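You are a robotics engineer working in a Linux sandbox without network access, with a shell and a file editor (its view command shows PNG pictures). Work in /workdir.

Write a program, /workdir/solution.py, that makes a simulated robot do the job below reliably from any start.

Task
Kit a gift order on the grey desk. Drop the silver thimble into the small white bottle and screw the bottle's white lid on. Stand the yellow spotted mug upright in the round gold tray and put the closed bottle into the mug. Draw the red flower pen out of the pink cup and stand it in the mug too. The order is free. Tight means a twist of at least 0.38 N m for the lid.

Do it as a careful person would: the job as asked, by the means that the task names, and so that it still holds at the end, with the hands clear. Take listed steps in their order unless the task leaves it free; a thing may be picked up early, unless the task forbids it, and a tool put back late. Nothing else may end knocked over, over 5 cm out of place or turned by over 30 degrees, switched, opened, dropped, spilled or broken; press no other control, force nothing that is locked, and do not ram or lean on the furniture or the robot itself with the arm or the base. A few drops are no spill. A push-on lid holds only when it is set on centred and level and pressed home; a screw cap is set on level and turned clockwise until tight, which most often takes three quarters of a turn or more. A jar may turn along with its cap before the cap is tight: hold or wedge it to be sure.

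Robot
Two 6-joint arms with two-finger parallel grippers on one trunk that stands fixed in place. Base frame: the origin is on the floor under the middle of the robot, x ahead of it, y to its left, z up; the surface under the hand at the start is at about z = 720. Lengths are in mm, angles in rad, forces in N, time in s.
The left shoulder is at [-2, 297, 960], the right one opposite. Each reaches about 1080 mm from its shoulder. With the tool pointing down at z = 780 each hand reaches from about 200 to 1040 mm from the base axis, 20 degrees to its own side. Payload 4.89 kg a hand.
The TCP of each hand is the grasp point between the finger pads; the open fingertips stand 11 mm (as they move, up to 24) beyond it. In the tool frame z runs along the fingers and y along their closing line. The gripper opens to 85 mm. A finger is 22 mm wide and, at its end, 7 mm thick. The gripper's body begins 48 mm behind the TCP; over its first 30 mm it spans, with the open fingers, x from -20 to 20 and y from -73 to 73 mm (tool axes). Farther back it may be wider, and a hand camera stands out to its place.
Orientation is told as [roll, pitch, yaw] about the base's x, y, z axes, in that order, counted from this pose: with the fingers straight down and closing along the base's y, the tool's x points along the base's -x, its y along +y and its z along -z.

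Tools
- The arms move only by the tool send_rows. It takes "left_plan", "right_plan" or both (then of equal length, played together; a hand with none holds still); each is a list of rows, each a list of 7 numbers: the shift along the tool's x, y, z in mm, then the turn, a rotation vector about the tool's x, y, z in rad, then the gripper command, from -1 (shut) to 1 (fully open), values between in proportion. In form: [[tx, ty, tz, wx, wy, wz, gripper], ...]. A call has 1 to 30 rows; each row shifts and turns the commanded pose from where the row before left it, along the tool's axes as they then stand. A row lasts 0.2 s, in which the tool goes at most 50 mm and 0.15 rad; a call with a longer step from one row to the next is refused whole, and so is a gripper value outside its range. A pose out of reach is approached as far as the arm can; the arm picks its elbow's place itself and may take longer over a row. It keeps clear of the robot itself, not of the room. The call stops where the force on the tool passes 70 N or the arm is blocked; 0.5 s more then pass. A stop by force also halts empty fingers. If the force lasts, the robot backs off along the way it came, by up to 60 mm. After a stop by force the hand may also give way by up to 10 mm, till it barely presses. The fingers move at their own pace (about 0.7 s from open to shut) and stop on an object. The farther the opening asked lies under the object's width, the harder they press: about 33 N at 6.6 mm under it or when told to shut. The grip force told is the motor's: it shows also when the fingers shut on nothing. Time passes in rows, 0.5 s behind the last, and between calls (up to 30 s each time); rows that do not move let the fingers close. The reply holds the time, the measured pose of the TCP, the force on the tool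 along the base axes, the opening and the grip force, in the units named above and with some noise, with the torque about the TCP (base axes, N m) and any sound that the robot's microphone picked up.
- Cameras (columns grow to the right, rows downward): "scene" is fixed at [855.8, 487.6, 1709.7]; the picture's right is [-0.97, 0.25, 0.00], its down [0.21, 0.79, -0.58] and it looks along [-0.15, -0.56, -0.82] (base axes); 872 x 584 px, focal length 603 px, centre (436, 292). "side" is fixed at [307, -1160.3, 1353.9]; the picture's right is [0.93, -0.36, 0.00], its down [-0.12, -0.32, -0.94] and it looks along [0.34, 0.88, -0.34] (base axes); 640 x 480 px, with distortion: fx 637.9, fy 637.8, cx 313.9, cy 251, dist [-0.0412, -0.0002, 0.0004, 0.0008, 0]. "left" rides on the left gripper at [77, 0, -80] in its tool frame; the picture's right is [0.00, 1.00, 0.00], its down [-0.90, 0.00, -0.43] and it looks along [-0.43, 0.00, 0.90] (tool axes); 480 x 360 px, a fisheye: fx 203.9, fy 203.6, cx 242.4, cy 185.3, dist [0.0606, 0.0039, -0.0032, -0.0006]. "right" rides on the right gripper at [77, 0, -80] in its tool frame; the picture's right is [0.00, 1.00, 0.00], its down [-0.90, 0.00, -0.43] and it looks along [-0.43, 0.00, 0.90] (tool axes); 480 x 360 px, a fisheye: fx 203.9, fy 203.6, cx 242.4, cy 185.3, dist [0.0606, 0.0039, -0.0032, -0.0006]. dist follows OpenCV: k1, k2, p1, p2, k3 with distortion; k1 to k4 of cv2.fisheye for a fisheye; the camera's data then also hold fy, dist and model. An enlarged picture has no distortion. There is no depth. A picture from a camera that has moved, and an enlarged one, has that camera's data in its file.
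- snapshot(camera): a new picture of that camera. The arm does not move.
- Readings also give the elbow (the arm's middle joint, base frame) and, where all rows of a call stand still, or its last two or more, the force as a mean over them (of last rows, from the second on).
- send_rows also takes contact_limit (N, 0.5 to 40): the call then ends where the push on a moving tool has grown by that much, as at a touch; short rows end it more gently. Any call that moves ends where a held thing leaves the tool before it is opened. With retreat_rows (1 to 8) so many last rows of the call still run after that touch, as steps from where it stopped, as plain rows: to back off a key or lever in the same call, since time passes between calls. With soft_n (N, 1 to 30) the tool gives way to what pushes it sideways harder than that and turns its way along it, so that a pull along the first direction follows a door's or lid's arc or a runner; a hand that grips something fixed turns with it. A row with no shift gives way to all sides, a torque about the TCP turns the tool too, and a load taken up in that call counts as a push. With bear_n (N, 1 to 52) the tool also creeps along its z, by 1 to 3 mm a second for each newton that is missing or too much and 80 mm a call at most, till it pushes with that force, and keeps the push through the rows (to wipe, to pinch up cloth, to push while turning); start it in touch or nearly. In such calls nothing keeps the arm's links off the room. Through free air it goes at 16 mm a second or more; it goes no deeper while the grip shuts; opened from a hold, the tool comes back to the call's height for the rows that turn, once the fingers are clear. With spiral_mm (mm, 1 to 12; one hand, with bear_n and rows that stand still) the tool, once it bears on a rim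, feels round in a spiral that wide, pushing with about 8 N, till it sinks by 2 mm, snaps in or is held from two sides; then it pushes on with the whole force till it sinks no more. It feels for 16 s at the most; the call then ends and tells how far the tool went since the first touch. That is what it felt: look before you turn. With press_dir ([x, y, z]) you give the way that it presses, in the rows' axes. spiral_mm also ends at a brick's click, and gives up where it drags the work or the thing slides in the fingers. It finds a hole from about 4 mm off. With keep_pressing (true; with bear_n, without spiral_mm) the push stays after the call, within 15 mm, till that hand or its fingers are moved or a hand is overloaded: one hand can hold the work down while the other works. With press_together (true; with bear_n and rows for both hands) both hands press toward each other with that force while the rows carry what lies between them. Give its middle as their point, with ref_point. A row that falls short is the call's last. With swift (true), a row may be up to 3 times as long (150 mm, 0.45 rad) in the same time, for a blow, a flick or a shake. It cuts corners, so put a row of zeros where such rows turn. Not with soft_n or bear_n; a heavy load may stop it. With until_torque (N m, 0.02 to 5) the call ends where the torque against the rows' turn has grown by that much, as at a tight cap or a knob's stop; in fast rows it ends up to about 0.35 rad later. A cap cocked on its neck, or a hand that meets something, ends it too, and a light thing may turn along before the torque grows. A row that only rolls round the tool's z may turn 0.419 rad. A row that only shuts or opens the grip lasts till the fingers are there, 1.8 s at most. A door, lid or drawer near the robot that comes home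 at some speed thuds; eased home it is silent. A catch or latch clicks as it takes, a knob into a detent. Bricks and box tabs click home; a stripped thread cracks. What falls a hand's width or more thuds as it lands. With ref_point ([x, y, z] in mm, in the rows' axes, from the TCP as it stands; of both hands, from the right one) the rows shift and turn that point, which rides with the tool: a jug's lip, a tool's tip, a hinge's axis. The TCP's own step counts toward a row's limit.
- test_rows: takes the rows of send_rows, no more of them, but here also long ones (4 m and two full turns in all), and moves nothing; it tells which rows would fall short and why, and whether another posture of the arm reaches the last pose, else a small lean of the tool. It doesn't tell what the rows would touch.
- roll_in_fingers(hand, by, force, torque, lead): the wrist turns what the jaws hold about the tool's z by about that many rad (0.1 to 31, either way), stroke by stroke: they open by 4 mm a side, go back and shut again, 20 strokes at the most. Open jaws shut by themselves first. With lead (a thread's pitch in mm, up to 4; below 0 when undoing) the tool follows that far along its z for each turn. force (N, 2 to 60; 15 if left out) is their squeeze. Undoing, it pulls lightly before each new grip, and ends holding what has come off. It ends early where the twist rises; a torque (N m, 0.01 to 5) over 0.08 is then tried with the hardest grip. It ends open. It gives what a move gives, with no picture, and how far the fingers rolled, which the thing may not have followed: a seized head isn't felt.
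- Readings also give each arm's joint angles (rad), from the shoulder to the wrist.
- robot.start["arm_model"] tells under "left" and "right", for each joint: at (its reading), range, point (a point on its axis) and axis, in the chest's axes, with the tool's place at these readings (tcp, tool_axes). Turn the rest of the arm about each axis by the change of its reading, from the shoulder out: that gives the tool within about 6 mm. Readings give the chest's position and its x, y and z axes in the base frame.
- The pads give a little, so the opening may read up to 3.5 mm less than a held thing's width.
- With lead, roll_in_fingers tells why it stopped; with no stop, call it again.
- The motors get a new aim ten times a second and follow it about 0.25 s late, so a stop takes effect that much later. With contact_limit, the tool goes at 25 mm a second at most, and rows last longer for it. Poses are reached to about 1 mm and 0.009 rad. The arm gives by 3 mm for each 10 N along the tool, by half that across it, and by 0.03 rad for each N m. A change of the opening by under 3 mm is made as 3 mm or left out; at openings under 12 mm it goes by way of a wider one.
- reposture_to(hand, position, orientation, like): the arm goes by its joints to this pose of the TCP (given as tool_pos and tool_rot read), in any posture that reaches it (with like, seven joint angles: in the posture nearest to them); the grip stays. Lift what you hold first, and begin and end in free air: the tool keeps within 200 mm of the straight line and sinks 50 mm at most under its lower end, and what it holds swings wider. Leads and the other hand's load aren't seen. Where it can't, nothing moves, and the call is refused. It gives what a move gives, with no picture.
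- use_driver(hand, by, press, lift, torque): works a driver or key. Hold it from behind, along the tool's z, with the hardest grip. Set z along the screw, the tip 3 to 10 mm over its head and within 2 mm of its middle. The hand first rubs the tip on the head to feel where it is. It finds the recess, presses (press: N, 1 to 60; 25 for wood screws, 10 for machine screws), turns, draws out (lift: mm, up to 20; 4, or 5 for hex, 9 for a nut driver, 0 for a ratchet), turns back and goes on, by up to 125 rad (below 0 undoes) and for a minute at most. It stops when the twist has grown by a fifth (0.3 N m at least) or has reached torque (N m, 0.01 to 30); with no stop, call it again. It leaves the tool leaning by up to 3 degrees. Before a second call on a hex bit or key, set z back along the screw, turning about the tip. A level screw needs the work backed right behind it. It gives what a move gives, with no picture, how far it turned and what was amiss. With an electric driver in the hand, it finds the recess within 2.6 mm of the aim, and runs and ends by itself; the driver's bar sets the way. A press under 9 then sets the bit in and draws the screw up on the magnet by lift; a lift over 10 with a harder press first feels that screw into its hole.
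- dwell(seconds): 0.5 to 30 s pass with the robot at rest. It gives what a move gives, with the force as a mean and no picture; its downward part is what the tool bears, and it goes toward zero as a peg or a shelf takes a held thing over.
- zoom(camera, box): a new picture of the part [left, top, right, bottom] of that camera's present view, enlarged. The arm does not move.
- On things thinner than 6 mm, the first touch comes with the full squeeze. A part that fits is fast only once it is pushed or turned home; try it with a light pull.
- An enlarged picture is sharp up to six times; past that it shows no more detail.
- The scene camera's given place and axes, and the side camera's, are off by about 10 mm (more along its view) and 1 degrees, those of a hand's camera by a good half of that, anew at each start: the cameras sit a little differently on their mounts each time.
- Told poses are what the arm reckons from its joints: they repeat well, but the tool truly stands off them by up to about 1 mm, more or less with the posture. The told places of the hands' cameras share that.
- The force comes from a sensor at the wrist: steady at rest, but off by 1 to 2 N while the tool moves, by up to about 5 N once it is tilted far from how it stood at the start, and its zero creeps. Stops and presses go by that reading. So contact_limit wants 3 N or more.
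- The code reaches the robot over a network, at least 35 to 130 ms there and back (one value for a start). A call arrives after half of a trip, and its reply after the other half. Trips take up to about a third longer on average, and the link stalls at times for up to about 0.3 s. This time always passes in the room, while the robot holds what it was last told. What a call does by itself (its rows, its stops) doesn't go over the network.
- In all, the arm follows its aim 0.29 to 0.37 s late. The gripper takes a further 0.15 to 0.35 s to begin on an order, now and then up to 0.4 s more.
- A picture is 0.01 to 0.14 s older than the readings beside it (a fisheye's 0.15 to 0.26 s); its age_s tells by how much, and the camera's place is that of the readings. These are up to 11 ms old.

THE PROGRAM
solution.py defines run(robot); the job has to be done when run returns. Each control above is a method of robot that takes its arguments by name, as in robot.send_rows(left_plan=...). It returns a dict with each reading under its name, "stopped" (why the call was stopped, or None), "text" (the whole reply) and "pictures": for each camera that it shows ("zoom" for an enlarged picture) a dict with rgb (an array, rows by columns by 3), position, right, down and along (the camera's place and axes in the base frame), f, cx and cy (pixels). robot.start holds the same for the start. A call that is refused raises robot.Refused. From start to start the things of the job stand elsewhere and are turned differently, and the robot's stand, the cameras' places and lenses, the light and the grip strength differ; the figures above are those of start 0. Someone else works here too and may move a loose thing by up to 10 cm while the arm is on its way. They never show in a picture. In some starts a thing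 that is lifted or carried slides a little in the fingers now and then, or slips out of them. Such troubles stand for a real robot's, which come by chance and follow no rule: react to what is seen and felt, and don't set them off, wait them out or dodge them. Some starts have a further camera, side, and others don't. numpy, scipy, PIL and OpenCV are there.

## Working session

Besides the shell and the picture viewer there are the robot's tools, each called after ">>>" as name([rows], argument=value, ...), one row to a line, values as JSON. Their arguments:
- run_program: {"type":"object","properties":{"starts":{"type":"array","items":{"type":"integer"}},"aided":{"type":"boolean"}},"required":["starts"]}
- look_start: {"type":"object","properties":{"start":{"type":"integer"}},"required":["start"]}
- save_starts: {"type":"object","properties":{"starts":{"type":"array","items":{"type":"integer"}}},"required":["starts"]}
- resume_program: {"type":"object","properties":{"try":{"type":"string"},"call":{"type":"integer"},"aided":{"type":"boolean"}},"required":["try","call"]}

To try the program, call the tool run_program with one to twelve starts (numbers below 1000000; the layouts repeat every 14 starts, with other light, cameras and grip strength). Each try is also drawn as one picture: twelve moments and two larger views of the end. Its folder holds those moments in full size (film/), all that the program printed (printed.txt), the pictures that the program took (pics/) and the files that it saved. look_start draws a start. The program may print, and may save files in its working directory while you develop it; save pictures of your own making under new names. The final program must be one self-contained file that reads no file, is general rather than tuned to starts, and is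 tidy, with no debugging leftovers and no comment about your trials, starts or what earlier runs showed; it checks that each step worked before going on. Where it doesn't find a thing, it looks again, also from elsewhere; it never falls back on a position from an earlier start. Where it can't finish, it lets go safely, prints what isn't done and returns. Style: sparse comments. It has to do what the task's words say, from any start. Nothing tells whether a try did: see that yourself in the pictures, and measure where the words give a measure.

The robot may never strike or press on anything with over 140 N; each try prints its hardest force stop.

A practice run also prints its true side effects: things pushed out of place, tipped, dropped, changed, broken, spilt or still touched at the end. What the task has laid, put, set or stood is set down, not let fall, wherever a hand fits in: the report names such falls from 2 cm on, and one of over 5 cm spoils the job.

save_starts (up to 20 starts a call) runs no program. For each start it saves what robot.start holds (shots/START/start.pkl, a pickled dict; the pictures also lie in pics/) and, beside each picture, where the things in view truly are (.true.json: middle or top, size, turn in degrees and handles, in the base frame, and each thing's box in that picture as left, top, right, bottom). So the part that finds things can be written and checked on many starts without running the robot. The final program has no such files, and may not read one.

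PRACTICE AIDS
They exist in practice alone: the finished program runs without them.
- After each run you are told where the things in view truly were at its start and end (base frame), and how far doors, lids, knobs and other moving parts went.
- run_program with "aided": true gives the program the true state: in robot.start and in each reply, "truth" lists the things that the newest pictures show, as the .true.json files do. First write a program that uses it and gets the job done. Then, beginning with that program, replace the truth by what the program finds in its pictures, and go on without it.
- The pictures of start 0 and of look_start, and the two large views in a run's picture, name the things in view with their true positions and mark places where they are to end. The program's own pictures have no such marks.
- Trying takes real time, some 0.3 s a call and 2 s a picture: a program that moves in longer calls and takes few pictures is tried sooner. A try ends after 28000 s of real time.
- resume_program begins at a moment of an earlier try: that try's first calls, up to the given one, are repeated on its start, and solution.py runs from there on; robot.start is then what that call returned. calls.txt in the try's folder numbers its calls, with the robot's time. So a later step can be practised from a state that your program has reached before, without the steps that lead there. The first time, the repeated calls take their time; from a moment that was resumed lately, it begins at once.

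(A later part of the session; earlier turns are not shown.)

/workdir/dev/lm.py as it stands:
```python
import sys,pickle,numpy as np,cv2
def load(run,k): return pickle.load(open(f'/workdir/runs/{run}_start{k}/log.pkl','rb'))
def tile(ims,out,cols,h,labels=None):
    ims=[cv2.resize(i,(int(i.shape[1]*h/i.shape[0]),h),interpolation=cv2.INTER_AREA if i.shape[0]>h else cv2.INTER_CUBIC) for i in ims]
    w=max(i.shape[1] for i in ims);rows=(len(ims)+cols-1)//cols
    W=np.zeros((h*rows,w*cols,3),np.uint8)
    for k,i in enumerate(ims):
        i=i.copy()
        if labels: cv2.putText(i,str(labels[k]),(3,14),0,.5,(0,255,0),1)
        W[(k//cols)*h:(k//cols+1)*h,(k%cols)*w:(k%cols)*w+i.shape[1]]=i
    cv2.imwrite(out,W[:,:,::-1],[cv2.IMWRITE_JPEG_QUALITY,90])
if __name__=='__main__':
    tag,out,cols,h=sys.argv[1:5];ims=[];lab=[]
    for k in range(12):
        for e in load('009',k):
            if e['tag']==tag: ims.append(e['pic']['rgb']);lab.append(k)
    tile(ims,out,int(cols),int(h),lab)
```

```bash
cd /workdir; sed -n 520,1000p solution.py
```

```text
        for low, high in boxes:
            out = np.maximum(low - local, local - high)
            gaps.append(norm(np.maximum(out, 0)) + np.minimum(out.max(-1), 0))
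        gaps += [norm(points - joint[:, None]) - 65 for joint in self.wrist_joints(poses)]
        if self.load:
            offset = points - self.held_foot(poses)[:, None]
            radius = SHAPES[self.load.name].radius if self.load.name in SHAPES else PEN_RADIUS
            gaps.append(np.maximum(norm(offset[..., :2]) - radius, -2 * offset[..., 2]))
        return np.min(gaps, (0, 2))


# ---------------------------------------------------------------- the job

class Pen(NamedTuple):
    vessel: str
    tip: np.ndarray  # from the vessel's foot
    axis: np.ndarray


class Grasp(NamedTuple):
    height: float  # of the TCP over the thing's foot
    opening: float
    width: float


GRASPS = {
    "thimble": Grasp(30, 42, 16.5),
    "lid": Grasp(26, 58, 37.2),
    "bottle": Grasp(56, 60, 39),
    "closed bottle": Grasp(86, 58, 37.4),
    "mug": Grasp(108, 26, 6),
}
PARK = {"left": pose_at([420, 330, 1060]), "right": pose_at([470, -390, 1060])}
# Camera stations to search from: x, y, heading, lean.
STATIONS = {
    "right": ((620, -170, 0, 0), (830, -310, 0, 0.3), (730, -70, 0, 0), (570, -230, 0.5, 0), (800, -420, -0.4, 0.3)),
    "left": ((880, 70, -0.3, 0.45), (780, -40, -0.5, 0.3), (880, 200, 0, 0.45), (640, -100, -0.5, 0)),
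}
# Preferred places on the extension: along it from its free end, and across it from its near edge.
BOTTLE_SPOT, LID_SPOT, MUG_SPOT, TIPPING_SPOT = (135, 70), (190, 205), (110, 198), (90, 110)
PEN_GRASP, PEN_DEPTH, PEN_LEAN = 127.5, 14, np.radians(75)
TIGHT, TIGHT_ENOUGH = 0.47, 0.41  # the twist aimed at, and the least that will do if the fingers slip
SEAT = 62.5  # the height of the lid's rim over the bottle's foot when it is set on
OVER_MUG = DESK_Z + 135  # a TCP height at which the fingers clear the mug, wherever it stands
TRIES = 7


def pen_pinch(point, axis, approach, lean):
    """The pose that pinches the pen's shaft at a point, coming from one side and leaning toward its tip."""
    across = unit(np.cross(axis, approach))
    along = np.sin(lean) * np.cross(across, axis) - np.cos(lean) * axis
    return pose_of(point - PEN_DEPTH * along, np.c_[np.cross(across, along), across, along])


class Job:
    def __init__(self, robot):
        readings = dict(robot.start)
        self.left, self.right = Hand(robot, "left", readings), Hand(robot, "right", readings)
        self.feet = {}
        self.handle = self.pen = self.corner = self.heading = self.mug_home = self.tray_home = None
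        self.turned = 0.0  # how far the lid is screwed on
        self.roomy_side = None  # of the mug, once the bottle stands in it

    # ------------------------------------------------------------ what is where

    def on_desk(self, u, v):
        return self.corner + u * level(self.heading) + v * level(self.heading + np.pi / 2)

    def desk_place(self, points):
        return np.moveaxis((points - self.corner) @ level([self.heading, self.heading + np.pi / 2]).T, -1, 0)

    def on_extension(self, points):
        u, v = self.desk_place(points)
        return (0 < u) & (u < 500) & (0 < v) & (v < DESK_WIDTH + 150 * (u < 340))

    def vacant(self, name, points):
        """Whether a thing could be at these points of the extension, where no other is known to be."""
        clear = [norm((points - foot)[..., :2]) > SHAPES[other].radius + 8 for other, foot in self.feet.items()
                 if other != name]
        return np.all([self.on_extension(points), *clear], 0)

    def obstacles(self, skip=()):
        parts = [np.zeros((1, 3))]
        for name, foot in self.feet.items():
            if name not in skip:
                shape = SHAPES[name]
                radii = (57, 49, 41) if name == "memo pad" else (shape.radius,)
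                parts += [foot + radius * around(24) + z * UP
                          for radius, z in product(radii, np.arange(shape.height, 5, -25))]
        if self.handle is not None and "handle" not in skip:
            arc = ((50, 102), (62, 97), (74, 78), (74, 50), (58, 25))
            parts.append([self.feet["mug"] + radius * level(self.handle) + z * UP for radius, z in arc])
        if self.pen and self.pen.vessel in self.feet and "pen" not in skip:
            tip, axis = self.feet[self.pen.vessel] + self.pen.tip, self.pen.axis
            for along, radius in ((115, 4), (128, 4), (141, 4), (158, 13), (175, 14), (194, 10)):
                parts.append(tip + along * axis + radius * around(6))
        return np.concatenate(parts)

    def sight(self, hand, name, near, reach=25, least=0.55):
        """Look closely for a thing that stands near a point; gives its foot or None."""
        shape = SHAPES[name]
        if name == "mug" and "tray" in self.feet and norm((near - self.feet["tray"])[:2]) < 60:
            shape = shape._replace(tone="light", contrast=0.25)  # yellow does not stand out against gold
        for view in hand.looks(near + shape.height / 2 * UP, np.hypot(shape.radius, shape.height / 3) + reach + 5):
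            fits = view.candidates(shape, near, reach, free_height=not hand.calibrated)
            if fits and fits[0][1] >= least:
                break
        else:
            return None
        foot = at_height(fits[0][0], near[2])
        if name == "mug" and (handle := view.handle(foot)) is not None:
            self.handle = handle
        return foot

    def lookouts(self, hand, names):
        """Poses to search from, each with the point to search around. A load stays low and level."""
        known = [at_height(self.feet[name], DESK_Z) for name in names if name in self.feet]
        if hand.load:
            shifts = ((0, 0, 0), (-60, -100, 20), (-60, 100, 20), (-140, 0, 40))
            return [(shifted(hand.pose, shift), middle) for middle in known for shift in shifts]
        stations = [(*middle[:2], 0, 0.3) for middle in known] + list(STATIONS[hand.side])
        return [(hand.station(np.array([x, y, DESK_Z]), 340, heading, lean), np.array([x, y, DESK_Z]))
                for x, y, heading, lean in stations]

    def spot(self, hand, view, name, middle):
        """Look closely at what may be a thing in a wide view; gives whether it was found."""
        shape = SHAPES[name]
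        allowed = partial(self.vacant, name) if self.corner is not None and shape.radius < 25 else None
        fits = view.candidates(shape, at_height(middle, shape.base), 250, not hand.calibrated, allowed=allowed)
        for near in [at_height(foot, shape.base) for foot, seen in fits[:3] if seen > 0.45]:
            if (foot := self.sight(hand, name, near, 12, 0.6 if hand.load else 0.7)) is not None:
                self.feet[name] = foot
                return True
        return False

    def search(self, hand, *names):
        """Look for things from one station after another."""
        missing = names
        for pose, middle in self.lookouts(hand, names):
            self.travel(hand, pose)
            for view in hand.looks(middle, 250):
                missing = [name for name in missing if not self.spot(hand, view, name, middle)]
                if not missing:
                    return
        raise Lost(f"did not find the {missing[0]}", missing[0], self.feet.get(missing[0], middle))

    def confirm(self, hand, name, tolerance=6, least=0.55):
        """Measure a thing anew; gives whether it still is where it was."""
        known = self.feet[name]
        foot = self.sight(hand, name, known, least=least)
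        if foot is None:
            self.search(hand, name)
            return False
        self.feet[name] = foot
        return norm(foot - known) < tolerance

    def calibrate(self, hand):
        """Find how a hand's camera truly sits, from several views of the lid."""
        shape, sightings = SHAPES["lid"], []
        hand.fix, hand.calibrated = np.zeros(6), False
        if "lid" not in self.feet:
            self.search(hand, "lid")
        foot, facing = self.feet["lid"], heading_of(self.feet["lid"] - hand.base)
        for ahead, aside, z, turn in ((0, 70, 990, 0), (-110, 0, 900, 0), (0, 0, 900, -1.5), (0, 0, 900, 1.5),
                                      (20, -70, 900, 0)):
            heading = facing + turn
            place = foot + ahead * level(heading) + aside * level(heading + np.pi / 2)
            self.travel(hand, hand.in_reach(pose_at(at_height(place, z), heading)))
            view = hand.look(foot + 10 * UP, 42)
            fits = view.candidates(shape, foot, 25, free_height=True)
            if fits and fits[0][1] > 0.7:
                sightings.append((view, fits[0][0] + shape.height * UP))
        if len(sightings) >= 4:
            fix, top, misfit = solve_camera(sightings, DESK_Z + shape.height)
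            if misfit < 5:
                hand.fix, hand.calibrated, self.feet["lid"] = fix, True, at_height(top, DESK_Z)
                return
        del self.feet["lid"]
        raise Trouble(f"the {hand.side} camera's views of the lid do not agree")

    def find_desk(self):
        """Find the edges of the desk's extension; gives the view that shows them."""
        for x, y, heading, lean in STATIONS["right"]:
            self.travel(self.right, self.right.station(np.array([x, y, DESK_Z]), 340, heading, lean))
            view = self.right.snapshot()
            corner, heading, score = view.desk(np.array([470, -120, DESK_Z]))
            if score > 0.33:
                self.corner, self.heading = corner, heading
                return view
        raise Trouble("did not find the desk's edges")

    def find_pad(self, view):
        spots = np.array([self.on_desk(u, v) for u in range(40, 480, 6) for v in range(30, 230, 6)])
        spots = spots[norm(spots - self.feet["mug"]) > 85]
        scores = view.match(SHAPES["memo pad"], spots, 12)
        if scores.max() > 0.6:
            self.feet["memo pad"] = spots[scores > scores.max() - 0.05].mean(0)

    def find_pen(self, views, vessel):
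        """Find the pen where it stands in the cup or the mug."""
        foot = self.feet[vessel]

        def line(low, high, radius):
            low, high = level(np.squeeze(low) / 28), level(np.squeeze(high) / 30)
            return foot + 28 * low + 5 * UP, foot + radius * high + 110 * UP

        ranges = range(0, 176, 6), range(0, 188, 3), (29, 33)
        tip, axis, score = fit_pen(views, line, ranges, np.linspace(50, 145, 20))
        if score < 0.25:
            raise Lost(f"did not find the pen in the {vessel}", "pen", foot)
        self.pen = Pen(vessel, tip - foot, axis)

    def view_vessel(self, vessel):
        """Views of the cup or the mug from above and from the side, once it stays put."""
        for _ in range(4):
            top, views = self.feet[vessel] + 100 * UP, []
            for heading, lean in ((-2.3, 0), (-1.2, 0.7)):
                self.travel(self.right, self.right.station(top, 235, heading, lean))
                views.append(self.right.look(top, 100))
            if self.confirm(self.right, vessel):
                return views
        raise Trouble(f"the {vessel} does not stay put")

    def overlook(self, place, height, radius):
        """A view from straight above a place, with the fingers out of the way."""
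        self.right.grip(85)
        self.travel(self.right, self.right.station(place, height, heading_of(place - self.right.base)))
        return self.right.look(place, radius)

    def thimble_is_in(self):
        hand = self.right
        for _ in range(3):
            mouth = self.feet["bottle"] + SHAPES["bottle"].height * UP
            self.travel(hand, hand.station(mouth, 170, heading_of(mouth - hand.base) + 1.5))
            if self.confirm(hand, "bottle"):
                break
        return hand.look(mouth, 30).filled(self.feet["bottle"])

    def gauge(self, hand, least=4.5):
        """Measure how the held thing sits in the fingers; gives whether it has slid by that much at least."""
        name, foot, axes = hand.load.name, hand.held_foot(hand.pose), axes_of(hand.pose)
        if name in ("thimble", "mug"):
            return False
        shape = SHAPES[name]
        view = hand.look(foot + 0.7 * shape.height * UP, shape.radius + 25)
        fits = view.candidates(shape, foot, 12, free_height=True, plane=axes.T[::2])
        fits = [(seen - 0.008 * norm(place - foot), place) for place, seen in fits if norm(place - foot) < 18]
        score, place = max(fits, key=lambda fit: fit[0], default=(0, foot))
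        if score < 0.5 or norm(place - foot) < least:
            return False
        hand.load = hand.load._replace(foot=(place - hand.pose[:3]) @ axes * [1, 0, 1])
        return True

    def gauge_pen(self):
        """Measure with the left camera how the pen hangs from the right hand; gives its axis."""
        hand = self.right
        axes, tip = axes_of(hand.pose), hand.held_foot(hand.pose)
        pinch = hand.pose[:3] + PEN_DEPTH * axes[:, 2]
        ahead = unit(np.cross(axes[:, 1], UP))
        view = self.left.look((tip + pinch) / 2, 110)
        tip, axis, score = fit_pen([view], lambda low, high: (tip + low * ahead, pinch + high * ahead),
                                   (range(-90, 91, 3), range(-12, 13, 3)), np.linspace(15, 110, 14))
        tip = view.pen_tip(tip, axis, score)
        if score < 0.3:
            raise Trouble("did not see the pen in the right hand")
        hand.load = hand.load._replace(foot=(tip - hand.pose[:3]) @ axes)
        return axis

    # ------------------------------------------------------------ getting about

    def travel(self, hand, goal, pace=40):
        """Go to a pose by the lowest and shortest way that keeps clear of things."""
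        start, held = hand.pose, hand.load and hand.load.name
        skip = ("mug", "handle", "pen") if held == "mug" else (held,)
        points, middle, ways = self.obstacles(skip), (start + goal) / 2, []
        side = level(heading_of(goal - start) + np.pi / 2)
        for lift in (0, 25, 60, 120, 200):
            z = (max if hand.load else min)(start[2], goal[2]) + lift
            for detour in (0, 40, -40, 80, -80) if hand.load else (0,):
                corners = [at_height(pose, max(pose[2], z)) for pose in (start, shifted(middle, detour * side), goal)]
                poses = np.concatenate([between(a, b, 15, 0.15) for a, b in zip(corners, corners[1:])])
                crowding = np.maximum(0, 14 - hand.gaps(poses, hand.width, points))
                ways.append(((crowding ** 2).sum() + lift + abs(detour) / 4, corners if detour else corners[::2]))
            if min(cost for cost, _ in ways) < lift + 25:
                break
        for pose in (*min(ways, key=lambda way: way[0])[1], goal):
            if abs(pose - hand.pose) @ [1, 1, 1, 100, 100, 100] > 2 or pose is goal:
                hand.move(pose, pace)

    def park(self, hand):
        self.travel(hand, PARK[hand.side])

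    def roomiest(self, hand, poses, opening, skip):
        """Of these poses, in order of preference, the first with room around the hand."""
        gaps = hand.gaps(np.array(poses), opening, self.obstacles(skip))
        if gaps.max() < 0:
            raise Crowded(hand.side, skip[0])
        return poses[np.argmax(np.minimum(gaps, 14) - 0.3 * np.arange(len(poses)))]

    def free_spot(self, spot, room, skip):
        """The place on the extension nearest to a preferred one that has room around it."""
        spots = np.array([self.on_desk(u, v) for u in range(60, 300, 5) for v in range(55, 206, 5)])
        gaps = norm((spots[:, None] - self.obstacles(skip))[..., :2]).min(1)
        return spots[np.argmin(norm(spots - self.on_desk(*spot)) + 10 * np.maximum(0, room - gaps))]

    def rim_grasps(self, hand):
        """Ways to pinch the mug's wall: upright from the near side, or with the left hand leaning for reach."""
        foot, grasps = self.feet["mug"], []
        for turn in (0, 0.25, -0.25, 0.5, -0.5):
            if hand is self.right:
                grasps.append((np.pi / 2 + turn, 0, 1))
            else:
                grasps += [(heading_of(self.feet["tray"] - hand.base) + turn, 0.5, way) for way in (1, -1)]
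        poses = []
        for heading, lean, way in grasps:
            outward = way * level(heading + np.pi / 2)
            taper = Rotation.from_rotvec(0.043 * np.cross(UP, outward)).as_matrix()
            place = foot + 38.5 * outward - 12 * lean * level(heading) + (GRASPS["mug"].height + 4 * lean) * UP
            poses.append(pose_of(place, taper @ axes_of(pose_at(place, heading, lean))))
        return poses

    def descend(self, hand, pose):
        """Feel the way down to a pose. After a touch, back off and see where the tall things stand now."""
        if not hand.feel(pose, 6):
            return
        hand.move(backed(hand.pose, 110), pace=15)
        if hand is self.right:
            tall = ("mug",) if self.left.load else ("mug", "bottle", "closed bottle")
            self.search(hand, *(name for name in tall if name in self.feet))
        raise Trouble(f"the {hand.side} hand met something on its way down")

    def pick(self, hand, name, heading=0.0):
        """Take a standing thing from above, looking again just before."""
        if hand.load and hand.load.name == name:
            return
        self.put_aside(hand)
        grasp = GRASPS[name]
        hand.grip(grasp.opening)

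        def plan():
            if name == "lid" and self.left.load and self.lid_clearance() < -10:
                raise Crowded(hand.side, name)
            place = self.feet[name] + grasp.height * UP
            turns = (0, 0.4, -0.4, 0.8, -0.8, 1.2, -1.2, 1.55, 0.2, -0.2, 0.6, -0.6, 1.0, -1.0, 1.4, -1.4)
            poses = self.rim_grasps(hand) if name == "mug" else [pose_at(place, heading + turn) for turn in turns]
            return self.roomiest(hand, poses, grasp.opening, (name,))

        for _ in range(5):
            pose, top = plan(), self.feet[name][2] + SHAPES[name].height
            self.travel(hand, at_height(pose, max(top + 65, OVER_MUG)))
            if top + 65 < OVER_MUG:
                self.descend(hand, at_height(pose, top + 65))
            if self.confirm(hand, name) and norm((plan() - pose)[3:]) < 0.1:
                break
        else:
            raise Trouble(f"the {name} does not stay put")
        pose = plan()
        self.descend(hand, at_height(pose, top + 36))
        self.descend(hand, pose)
        hand.take(name, self.feet[name], grasp.width)

    def set_down(self, hand, z):
        """Lower the held thing until it stands at about that height, and note where that is."""
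        name, foot = hand.load.name, hand.held_foot(hand.pose)
        touched = hand.feel(hand.bringing(at_height(foot, z - 18), hand.pose), 4)
        foot = hand.held_foot(hand.pose)
        if not touched or foot[2] > z + 20:
            raise Trouble(f"the {name} did not come to stand where it should")
        self.feet[name] = at_height(foot, z)

    def shift(self, hand, name, place):
        """Carry a thing low over the desk to another place, set it down and let go."""
        self.pick(hand, name)
        self.travel(hand, hand.bringing(place + 18 * UP, hand.pose), pace=20)
        self.set_down(hand, place[2])
        hand.grip(GRASPS[name].opening)
        hand.move(at_height(hand.pose, place[2] + SHAPES[name].height + 65), pace=15)
        if not self.confirm(hand, name, 15):
            raise Trouble(f"the {name} is not where it was set down")

    def draw_in(self, hand):
        """Carry a thing that was taken near an edge of the desk inward before it is lifted."""
        foot = hand.held_foot(hand.pose)
        u, v = self.desk_place(foot)
        if min(u, v) < 90 and foot[2] < DESK_Z + 25:
            spot = self.free_spot((max(u, 110), max(v, 110)), 85, (hand.load.name,))
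            self.travel(hand, hand.bringing(spot + 18 * UP, hand.pose), pace=20)

    def put_aside(self, hand):
        if hand.load:
            self.shift(hand, hand.load.name, self.free_spot(TIPPING_SPOT, 90, (hand.load.name,)))

    def bring_over(self, hand, target, pose, clearance, offset=0):
        """Bring the held thing over a target, look at that again, and go down to just above it."""
        def over(height):
            return hand.bringing(self.feet[target] + offset + (SHAPES[target].height + height) * UP, pose)

        for height in (clearance, *[max(clearance, 20)] * 3):
            self.travel(hand, over(height), pace=25)
            if self.confirm(hand, target):
                self.gauge(hand, 2.5)
                hand.move(over(min(height, 12)), pace=20)
                if self.gauge(hand):
                    hand.move(over(12))
                return
        raise Trouble(f"the {target} does not stay put")

    def check_target(self, hand, target):
        """A last look before letting go."""
        if self.sight(hand, target, self.feet[target], 6, 0.35) is None:
            raise Trouble(f"the {target} is no longer under the {hand.load.name}")

    # ------------------------------------------------------------ the steps

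    def survey(self):
        for hand in (self.right, self.left):
            if not hand.calibrated:
                self.park(self.left if hand is self.right else self.right)
                self.calibrate(hand)
        self.search(self.left, "tray")
        self.park(self.left)
        view = self.find_desk()
        self.search(self.right, "thimble", "bottle", "mug", "cup")
        self.find_pad(view)
        self.mug_home = self.feet["mug"]

    def drop_thimble(self):
        hand = self.right
        if "thimble" not in self.feet:
            return
        self.pick(hand, "thimble")
        self.draw_in(hand)
        self.bring_over(hand, "bottle", hand.pose, 62)
        mouth, over = self.feet["bottle"] + SHAPES["bottle"].height * UP, hand.pose
        # The thimble may have slid along the fingers' faces, so feel for the mouth that way.
        for offset in (0, -5, 5, -10, 10):
            pose = shifted(over, offset * level(over[5]))
            hand.move(pose)
            hand.feel(at_height(pose, mouth[2] + 25.5), 3.5)
            if hand.pose[2] < mouth[2] + 27:
                break
            hand.move(pose)
        else:
            raise Trouble("the thimble does not go into the bottle's mouth")
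        self.check_target(hand, "bottle")
        hand.grip(30)
        hand.rise(60)
        if not self.thimble_is_in():
            raise Lost("the thimble is not in the bottle", "thimble", mouth)
        del self.feet["thimble"]

    def lid_clearance(self):
        """How far the lid is from where the left hand, holding the bottle, would hinder the right one."""
        u, v = self.desk_place(self.feet["lid"])
        on_neck = self.feet["lid"][2] > DESK_Z + SEAT / 2
        return 0 if on_neck else min(u - 100, np.hypot(u - BOTTLE_SPOT[0], v - BOTTLE_SPOT[1]) - 135)

    def hold_bottle(self):
        left, right = self.left, self.right
        if left.load:
            return
        self.put_aside(right)
        # A mug that was moved to make room goes back, out of the left hand's way.
        if min(norm(self.feet[name] - self.mug_home) for name in ("mug", "lid", "bottle")) > 80:
            self.shift(right, "mug", self.mug_home)
        self.confirm(right, "lid")
        if self.lid_clearance() < 0:
            self.shift(right, "lid", self.free_spot(LID_SPOT, 70, ("lid",)))
        spot = self.free_spot(BOTTLE_SPOT, 110, ("bottle",))
        if norm(self.feet["bottle"] - spot) > 20:
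            self.shift(right, "bottle", spot)
        left.grip(66)
        for _ in range(4):
            foot = self.feet["bottle"]
            self.travel(right, pose_at(at_height(foot, 990), self.heading))
            poses = [pose_at(foot - 8 * level(heading) + 32 * UP, heading, np.radians(55))
                     for heading in self.heading + np.array([0, 0.25, -0.25, 0.5, -0.5])]
            pose = self.roomiest(left, poses, 66, ("bottle",))
            self.travel(left, backed(pose, 130))
            left.move(backed(pose, 65))
            if self.confirm(right, "bottle"):
```

```bash
cd /workdir; sed -n 1000,1462p solution.py
```

```text
            if self.confirm(right, "bottle"):
                break
            left.move(backed(pose, 130))
        else:
            raise Trouble("the bottle does not stay put")
        if left.feel(shifted(pose, self.feet["bottle"] - foot), 6):
            raise Trouble("the left hand met something on its way to the bottle")
        left.take("bottle", self.feet["bottle"], 39)
        self.travel(right, right.station(foot + 70 * UP, 200, pose[5]))
        self.confirm(right, "bottle")

    def release_bottle(self):
        self.left.grip(66)
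        self.left.move(backed(self.left.pose, 130), pace=20)
        self.park(self.left)

    def seat_lid(self):
        hand = self.right
        self.drop_thimble()
        self.hold_bottle()
        self.pick(hand, "lid", self.left.pose[5])
        seat = self.feet["bottle"] + SEAT * UP
        pose = pose_at(seat, self.left.pose[5] + 0.6)
        self.travel(hand, hand.bringing(seat + 24 * UP, pose), pace=25)
        if self.gauge(hand, 3):
            hand.move(hand.bringing(seat + 24 * UP, pose))
        touched = hand.feel(hand.bringing(seat - 6 * UP, hand.pose))
        self.gauge(hand)
        if touched and hand.held_foot(hand.pose)[2] > seat[2] + 4:
            hand.play([STILL] * 2, bear_n=8, spiral_mm=5)
        if not touched or hand.held_foot(hand.pose)[2] > seat[2] + 4:
            raise Trouble("the lid did not go down over the neck")
        del self.feet["lid"]

    def screw_lid(self):
        hand, best = self.right, 0
        for _ in range(14):
            stopped, rest = self.stroke(1)
            if stopped and self.turned < np.pi:
                print("The lid binds early, as if cocked: turning it back.")
                while self.turned > -0.5:
                    self.stroke(-1)
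                self.turned = 0
            elif stopped:
                twist = self.snug(rest)
                if twist >= TIGHT or min(twist, best) >= TIGHT_ENOUGH:
                    break
                best = max(best, twist)
        else:
            hand.grip(58)
            raise Halt("the lid does not get tight")
        hand.grip(58)
        hand.rise(90)
        self.release_bottle()
        self.feet["closed bottle"] = self.feet.pop("bottle")

    def stroke(self, way):
        """Grip the lid anew and turn it; gives whether the twist ended that, and the twist read at rest."""
        hand = self.right
        start = pose_at(self.feet["bottle"] + 86 * UP, self.left.pose[5] + 0.6 * way)
        hand.grip(47)
        hand.move(start)
        rest = hand.twist
        hand.take("lid", start[:3], GRASPS["lid"].width)
        limits = dict(bear_n=6, until_torque=0.4) if way > 0 else {}
        stopped = hand.play([[0, 0, 0, 0, 0, 0.06 * way]] * 20, **limits)
        self.turned += start[5] - hand.pose[5]
        return stopped, rest

    def snug(self, rest):
        """Turn on in small steps until the lid is tight or the fingers slip; gives the most twist that it held."""
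        hand, most = self.right, 0
        for _ in range(20):
            hand.play([[0, 0, 0, 0, 0, 0.012], STILL, STILL])
            most = max(most, hand.twist - rest)
            if most >= TIGHT or (most > 0.3 and hand.twist - rest < most - 0.08):
                break
        return most

    def stage_mug(self):
        spot = self.free_spot(MUG_SPOT, 95, ("mug", "handle"))
        if norm(self.feet["mug"] - spot) > 60 or self.right.load:
            self.shift(self.right, "mug", spot)

    def stand_bottle(self):
        hand, heading = self.right, self.heading + 0.75 * np.pi
        if hand.load or norm((self.feet["closed bottle"] - self.feet["mug"])[:2]) > 25:
            if not hand.load:
                self.stage_mug()
            self.pick(hand, "closed bottle", heading)
            pose = pose_at(hand.pose[:3], heading)
            if hand.held_foot(hand.pose)[2] < DESK_Z + 25:
                # It is lifted beside the mug, well away from the desk's edges.
                places = self.feet["mug"] + 88 * level(self.heading + np.array([-0.6, -0.9, -0.2, -1.3, -1.7]))
                poses = [hand.bringing(place + 18 * UP, pose) for place in places]
                self.travel(hand, self.roomiest(hand, poses, 38, ("closed bottle",)), pace=20)
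            self.bring_over(hand, "mug", pose, 20, offset=3 * level(heading))
            if hand.feel(shifted(hand.pose, -90 * UP), 4):
                raise Trouble("the bottle met something in the mug")
            self.set_down(hand, DESK_Z + 4)
            hand.grip(hand.width + 3.5)
            hand.rise(30, contact_limit=3)
            hand.rise(60)
        self.travel(hand, hand.station(self.feet["mug"] + 110 * UP, 190, heading))
        self.confirm(hand, "mug")
        self.confirm(hand, "closed bottle")
        offset = (self.feet["mug"] - self.feet["closed bottle"]) * FLAT
        if norm(offset) > 25:
            raise Trouble("the bottle is not in the mug")
        self.roomy_side = unit(offset - 3 * level(heading))
        del self.feet["closed bottle"]

    def pen_grasps(self):
        """Ways to pinch the shaft between the cup's rim and the flower that keep the forearm high."""
        tip, axis, poses = self.feet["cup"] + self.pen.tip, self.pen.axis, []
        pinch = tip + axis * min(140, (DESK_Z + PEN_GRASP - tip[2]) / axis[2])
        for lean, turn in product((PEN_LEAN, PEN_LEAN - 0.3), (-0.95, -1.1, -0.7, -0.4, 0, 0.4, 0.8, 1.2, 1.6, 2.0)):
            pose = pen_pinch(pinch, axis, level(self.heading + turn), lean)
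            if axes_of(pose)[2, 2] < -0.42 and self.right.wrist_joints(pose)[0][2] > DESK_Z + 220:
                poses.append(pose)
        return poses

    def draw_pen(self):
        hand = self.right
        hand.grip(24)
        self.pen = None
        views = self.view_vessel("cup")
        self.find_pen(views, "cup")
        pose = self.roomiest(hand, self.pen_grasps(), 24, ("pen", "cup"))
        self.travel(hand, backed(pose, 70))
        view = hand.look(pose[:3], 60)
        if not self.confirm(hand, "cup", least=0.38):  # the rim shows edge-on from here
            raise Trouble("the cup was moved")
        self.find_pen([*views, view], "cup")
        pose = min(self.pen_grasps(), key=lambda other: norm((other - pose)[3:]))
        hand.move(backed(pose, 30), pace=15)
        if hand.feel(pose):
            raise Trouble("the right hand met something on its way to the pen")
        hand.take("pen", self.feet["cup"] + self.pen.tip, 8)
        axis, self.pen = self.pen.axis, None
        hand.move(shifted(hand.pose, 15 * UP + 20 * axis), pace=8)
        hand.move(shifted(hand.pose, 110 * axis), pace=15)

    def stand_pen(self):
        left, right = self.left, self.right
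        if self.pen and self.pen.vessel == "mug":
            return
        if not right.load:
            self.draw_pen()
        heading = self.heading + np.pi / 4
        pose = pose_at(right.pose[:3], heading, PEN_LEAN)
        # The pen goes in beside the bottle, already leaning the way it is to fall: away from the hands.
        sideways = np.cross(UP, self.roomy_side)
        sideways *= np.copysign(1, sideways @ level(heading))
        slant = unit(UP + 0.19 * sideways)
        for _ in range(6):
            gap = self.feet["mug"] + 26 * self.roomy_side - 10 * sideways + 4 * UP
            self.travel(left, left.station(self.feet["mug"] + 150 * UP, 300, heading - 1.25, 0.9))
            self.travel(right, right.bringing(gap + 128 * slant, pose), pace=25)
            error = np.cross(self.gauge_pen(), slant)
            pose = pose_of(pose[:3], Rotation.from_rotvec(error).as_matrix() @ axes_of(pose))
            if self.confirm(left, "mug", 3) and norm(error) < 0.03:
                break
        else:
            raise Trouble("the pen does not line up with the mug")
        right.move(right.bringing(gap + 116 * slant - 8 * self.roomy_side, pose), pace=15)
        if not right.feel(right.bringing(gap + 90 * slant, pose), 3.5):
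            right.feel(right.bringing(gap - 8 * slant, pose), 3.5)
        if right.held_foot(right.pose)[2] > gap[2] + 12:
            raise Trouble("the pen met something in the mug")
        self.check_target(left, "mug")
        right.grip(36)
        right.move(shifted(right.pose, -70 * level(heading)), pace=15)
        top = self.feet["mug"] + 130 * UP
        view = left.look(top, 80)
        self.pen = Pen("mug", gap - self.feet["mug"], unit(UP + 0.5 * sideways))
        self.park(left)
        self.travel(right, right.station(top, 235, heading))
        self.confirm(right, "mug")
        self.find_pen([view, right.look(top, 80)], "mug")

    def check_pen(self):
        """See from two places that the pen still stands in the mug."""
        hand, top, views = self.left, self.feet["mug"] + 110 * UP, []
        heading = heading_of(top - hand.base)
        for aside in (110, 0):
            self.travel(hand, shifted(hand.station(top, 235, heading, 0.45), aside * level(heading + np.pi / 2)))
            views.append(hand.look(top, 100))
        self.find_pen(views, "mug")

    def skim_to_tray(self):
        """Carry the filled mug just over the desk to the tray's side, and feel there how low it hangs."""
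        hand, tray = self.left, at_height(self.feet["tray"], DESK_Z)
        away = (hand.held_foot(hand.pose) - tray) * FLAT
        if norm(away) < 145:
            return
        hand.rise(12)
        blocked = hand.feel(hand.bringing(tray + 130 * unit(away) + 12 * UP, hand.pose), 4)
        self.set_down(hand, DESK_Z)
        if blocked or hand.held_foot(hand.pose)[2] > DESK_Z + 6:
            hand.grip(GRASPS["mug"].opening)
            raise Trouble("the mug slid in the fingers or met something")
        hand.ground_load()

    def draw_tray_back(self):
        """If the mug has shoved the tray ahead of it, pull that back from inside with the mug's foot."""
        hand, back = self.left, self.tray_home - self.feet["tray"]
        if norm(back) < 30 or unit(back) @ unit(self.on_desk(*MUG_SPOT) - self.tray_home) < 0.5:
            return
        slack = (SHAPES["tray"].rings[0][0] - SHAPES["mug"].rings[0][0]) * unit(back)
        hand.rise(5)
        hand.feel(shifted(hand.pose, back + slack), 6)
        hand.move(shifted(hand.pose, -slack), pace=8)
        self.feet["tray"] = at_height(hand.held_foot(hand.pose), self.tray_home[2])
        raise Trouble("the tray was shoved along and had to be drawn back")

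    def serve_mug(self):
        hand = self.left
        if not hand.load:
            self.stand_pen()
            self.park(self.right)
            self.search(hand, "tray")
            if self.tray_home is None:
                self.tray_home = self.feet["tray"]
            self.search(hand, "mug")
            self.check_pen()
            self.pick(hand, "mug")
            self.skim_to_tray()
        self.bring_over(hand, "tray", hand.pose, 10)
        self.set_down(hand, self.feet["tray"][2] + 5)
        self.draw_tray_back()
        self.check_target(hand, "tray")
        hand.grip(GRASPS["mug"].opening)
        hand.move(backed(hand.pose, 90), pace=15)

    def check_order(self):
        hand = self.left
        self.stand_pen()
        self.confirm(hand, "mug", least=0.4)
        self.confirm(hand, "tray")
        self.check_pen()
        self.park(hand)
        self.park(self.right)
        if norm((self.feet["mug"] - self.feet["tray"])[:2]) > 25:
            raise Halt("the mug does not stand in the tray")

    # ------------------------------------------------------------ fallen things

    def hints(self, name, place):
        """Places that are worth a close look for a lost thing: around where it was last, then elsewhere."""
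        shape = SHAPES[name]
        for middle in (place, *(self.on_desk(u, v) for u, v in ((120, 130), (330, 130), (180, 280)))):
            view, spots = self.overlook(middle, 330, 200), middle + square(160, 4) @ GROUND
            fits = view.candidates(shape, middle, 160, allowed=partial(self.vacant, name))[:2]
            spots = spots[self.vacant(name, spots)]
            if len(spots):
                fits.append(view.fallen(shape, spots)[:2])
            yield from (foot for foot, seen in sorted(fits, key=lambda fit: -fit[1]) if seen > 0.4)
            if middle is place:
                yield place

    def locate(self, name, place):
        """Find a thing on the desk; gives its heading if it lies on its side."""
        shape = SHAPES[name]
        for near in self.hints(name, place):
            view = self.overlook(near, 200, 75)
            middle, lying, heading = view.fallen(shape, near + square(26, 2) @ GROUND)
            foot, standing = (view.candidates(shape, near, 26) or [(near, 0)])[0]
            if max(lying, standing) > 0.7:
                self.feet[name] = foot if standing >= lying else middle
                return None if standing >= lying else heading
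        raise Lost(f"did not find the {name}", name, place)

    def make_room(self, name, room):
        """Move the open bottle or else the mug away if it crowds a thing; gives whether one was moved."""
        for other in ("bottle", "mug"):
            if other in self.feet and 0 < norm(self.feet[other] - self.feet[name]) - SHAPES[other].radius < room:
                wish = BOTTLE_SPOT if other == "bottle" else self.desk_place(self.feet[other])
                self.shift(self.right, other, self.free_spot(wish, 125, (other, "handle")))
                return True
        return False

    def retrieve(self, name, place):
        """Find a lost thing again, and stand it up if it has fallen over."""
        if name == "thimble" and "bottle" in self.feet and self.thimble_is_in():
            self.feet.pop(name, None)
            return
        if self.left.load:
            neck = self.feet["bottle"] + SEAT * UP
            if name == "lid" and not self.overlook(neck, 190, 50).hollow(neck):
                self.feet[name] = neck
                return
            self.release_bottle()
        heading = self.locate(name, place)
        for _ in range(2):
            if self.make_room(name, 32 if heading is None else 95):
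                heading = self.locate(name, self.feet[name])
        if heading is not None:
            self.stand_up(name, heading)
        if name == "lid":
            self.turn_lid_up()
        elif name == "bottle" and "thimble" not in self.feet and not self.thimble_is_in():
            self.feet["thimble"] = place
            raise Lost("the thimble fell out of the bottle", "thimble", place)

    def turn_lid_up(self):
        hand, shape, ahead = self.right, SHAPES["lid"], level(self.heading)
        view = self.overlook(self.feet["lid"], 200, 50)
        self.confirm(hand, "lid")
        if view.hollow(self.feet["lid"]):
            self.shift(hand, "lid", self.free_spot(TIPPING_SPOT, 130, ("lid",)))
            foot = self.feet["lid"]
            hand.move(pose_at(foot + 45 * UP, self.heading))
            self.tip("lid", foot + shape.radius * ahead, 1)
            self.tip("lid", foot + (shape.radius + shape.height) * ahead, 1)
            self.feet["lid"] = foot + (2 * shape.radius + shape.height) * ahead
            hand.move(backed(hand.pose, 70), pace=15)

    def stand_up(self, name, heading):
        """Take a thing that lies on its side to a free place and tip it onto its foot."""
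        hand, shape, grasp, middle = self.right, SHAPES[name], GRASPS[name], self.feet[name]
        turn = (heading - self.heading + np.pi / 2) % (2 * np.pi) - np.pi / 2
        way = 1 if turn > np.pi / 2 else -1
        pose = pose_at(middle + (shape.radius + 17) * UP, self.heading + turn - np.pi * (way > 0))
        pose = self.roomiest(hand, [pose], grasp.opening, (name, "memo pad"))
        hand.grip(grasp.opening)
        self.travel(hand, shifted(pose, 60 * UP))
        if hand.feel(pose, 6):
            raise Trouble(f"the right hand met something on its way down to the {name}")
        hand.take(name, middle, grasp.width + 1)
        spot = self.free_spot(TIPPING_SPOT, 130, (name,))
        self.travel(hand, hand.bringing(spot + 12 * UP, pose_at(spot, self.heading)), pace=20)
        self.set_down(hand, DESK_Z)
        ahead = way * level(self.heading)
        self.tip(name, spot + shape.height / 2 * ahead, way)
        self.feet[name] = spot + (shape.height / 2 + shape.radius) * ahead
        hand.move(backed(hand.pose, 70), pace=15)

    def tip(self, name, edge, way):
        """Tip a thing by a quarter turn over its lower edge, along the extension or against it."""
        hand, grasp = self.right, GRASPS[name]
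        before, after = (pose_at(edge + 26.5 * (UP - side * level(self.heading)), self.heading, side * np.pi / 4)
                         for side in (way, -way))
        hand.grip(grasp.opening)
        hand.rise(12)
        hand.move(shifted(before, 12 * UP), pace=15)
        hand.feel(before)
        hand.take(name, edge, grasp.width + 1)
        hand.rise(25)
        hand.move(shifted(after, 25 * UP), pace=15)
        hand.feel(shifted(after, -4 * UP), 4)
        hand.grip(grasp.opening)

    def locate_pen(self, place):
        """The tip and axis of the pen where it lies around a place."""
        hand, middle = self.right, place
        for height, reach, least in ((380, 204, 0.1), (280, 24, 0.3)):
            view = self.overlook(middle, height, reach + 110)
            tip, axis, score = fit_lying_pen(view, middle, reach)
            middle = at_height(tip + 85 * axis, DESK_Z)
            if score < least or not self.on_extension(tip + 130 * axis):
                raise Lost("did not find the pen within reach on the desk", "pen", place)
        # It may rest on something, so a view from aside tells how high its ends are.
        side, ends = np.cross(UP, axis), (tip, tip + 140 * axis)
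        hand.move(shifted(hand.pose, 110 * side * np.sign(side @ (hand.base - middle))))

        def line(*rises):
            return [end + rise * unit(view.eye - end) for end, rise in zip(ends, rises)]

        tip, axis, score = fit_pen([hand.look(middle, 130)], line, [range(-6, 60, 3)] * 2, np.linspace(8, 135, 14))
        if score < 0.25:
            raise Lost("the views of the pen do not agree", "pen", place)
        return tip, axis

    def retrieve_pen(self, place):
        """Find the pen in the mug or the cup, or else take it up from the desk."""
        hand, self.pen = self.right, None
        self.park(self.left)
        for vessel in ("mug", "cup"):
            if norm((place - self.feet[vessel])[:2]) < 130:
                with suppress(Lost):
                    return self.find_pen(self.view_vessel(vessel), vessel)
        tip, axis = self.locate_pen(place)
        pinch = tip + 130 * axis
        pinch, facing = at_height(pinch, max(pinch[2], DESK_Z + 13)), heading_of(pinch - hand.base)
        poses = [pen_pinch(pinch, axis, roll * np.cross(UP, axis) - UP, PEN_LEAN) for roll in (0, 0.35, -0.35)]
        for pose in poses:
            pose[5] = facing + np.clip((pose[5] - facing + np.pi) % (2 * np.pi) - np.pi, -2.9, 2.9)
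        pose = self.roomiest(hand, poses, 24, ("pen", "memo pad"))
        hand.grip(24)
        self.travel(hand, backed(pose, 50))
        if hand.feel(pose):
            hand.rise(1.5)
        hand.take("pen", tip, 8)
        hand.rise(40)
        hand.move(hand.in_reach(shifted(hand.pose, 210 * UP)), pace=20)

    # ------------------------------------------------------------ trying

    def recover(self, trouble):
        """Draw the empty hands back from the things; make room at a crowded thing, or fetch back a lost one."""
        for hand in (self.right, self.left):
            if hand.pose[2] < 900 and not hand.load:
                hand.move(backed(hand.pose, 50), pace=15)
        if not isinstance(trouble, (Lost, Crowded)) or self.right.load or self.corner is None:
            return
        if isinstance(trouble, Crowded):
            if self.left.load:
                self.release_bottle()
            if trouble.name in self.feet:
                self.make_room(trouble.name, 85)
        elif trouble.name == "pen":
            self.retrieve_pen(trouble.place)
        elif trouble.name == "mug":
            self.feet["mug"] = trouble.place
        elif trouble.name in GRASPS:
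            self.retrieve(trouble.name, trouble.place)

    def attempt(self, step):
        trouble = None
        for _ in range(TRIES):
            try:
                if trouble:
                    self.recover(trouble)
                return step()
            except Trouble as new:
                print(f"Trouble: {new}.")
                trouble = new
        raise Halt(str(trouble))

    def let_go(self):
        """Put down what the hands still hold and draw them clear."""
        for hand in (self.right, self.left):
            with suppress(Trouble, Halt, hand.robot.Refused):
                if hand.load and hand.held_foot(hand.pose)[2] > DESK_Z + 8:
                    spot = self.free_spot(TIPPING_SPOT, 90, (hand.load.name,))
                    pose = pose_at(spot, self.heading, PEN_LEAN - np.pi / 2) if hand.load.name == "pen" else hand.pose
                    self.travel(hand, hand.bringing(spot + 125 * UP, pose), pace=20)
                    hand.feel(shifted(hand.pose, -140 * UP), 4)
                hand.grip(min(hand.width + 20, 85))
                if hand.pose[2] < 950:
                    hand.move(backed(hand.pose, 90), pace=15)


def run(robot):
    job = Job(robot)
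    steps = [(job.survey, "find the things"),
             (job.drop_thimble, "drop the thimble into the bottle"),
             (job.seat_lid, "set the lid on the bottle"),
             (job.screw_lid, "screw the lid tight"),
             (job.stage_mug, "bring the mug within reach of both hands"),
             (job.stand_bottle, "put the bottle into the mug"),
             (job.stand_pen, "stand the pen in the mug"),
             (job.serve_mug, "stand the mug in the tray"),
             (job.check_order, "check the finished order")]
    for done, (step, _) in enumerate(steps):
        try:
            job.attempt(step)
        except (Halt, robot.Refused) as reason:
            job.let_go()
            print(f"Stopped: {reason}. Not done: {'; '.join(text for _, text in steps[done:])}.")
            return
    print("The gift order is kitted.")
```

```bash
cd /workdir/dev; cat > /tmp/t.py <<'E'
import sys,glob,cv2
sys.path.insert(0,'/workdir/dev')
from lm import tile
a=[];b=[];l=[]
for d in sorted(glob.glob('/workdir/runs/067_start*')):
    a.append(cv2.imread(sorted(glob.glob(d+'/pics/*.png'))[-1])[:,:,::-1])
    b.append(cv2.imread(sorted(glob.glob(d+'/film/*.png'))[-1])[:,:,::-1])
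    l.append(d[-3:])
tile(a,'/tmp/end_a.jpg',4,360,l)
tile(b,'/tmp/end_b.jpg',3,400,l)
E
python3 /tmp/t.py; cmp ../solution.py ../runs/067_start114/solution.py && echo same; awk '{ $1="";$2="";$3=""; print }' ../runs/067_start*/calls.txt | sort | uniq -c | sort -rn | head -20
```

```text
same
   3725    send_rows
    810    zoom
     12    snapshot
```

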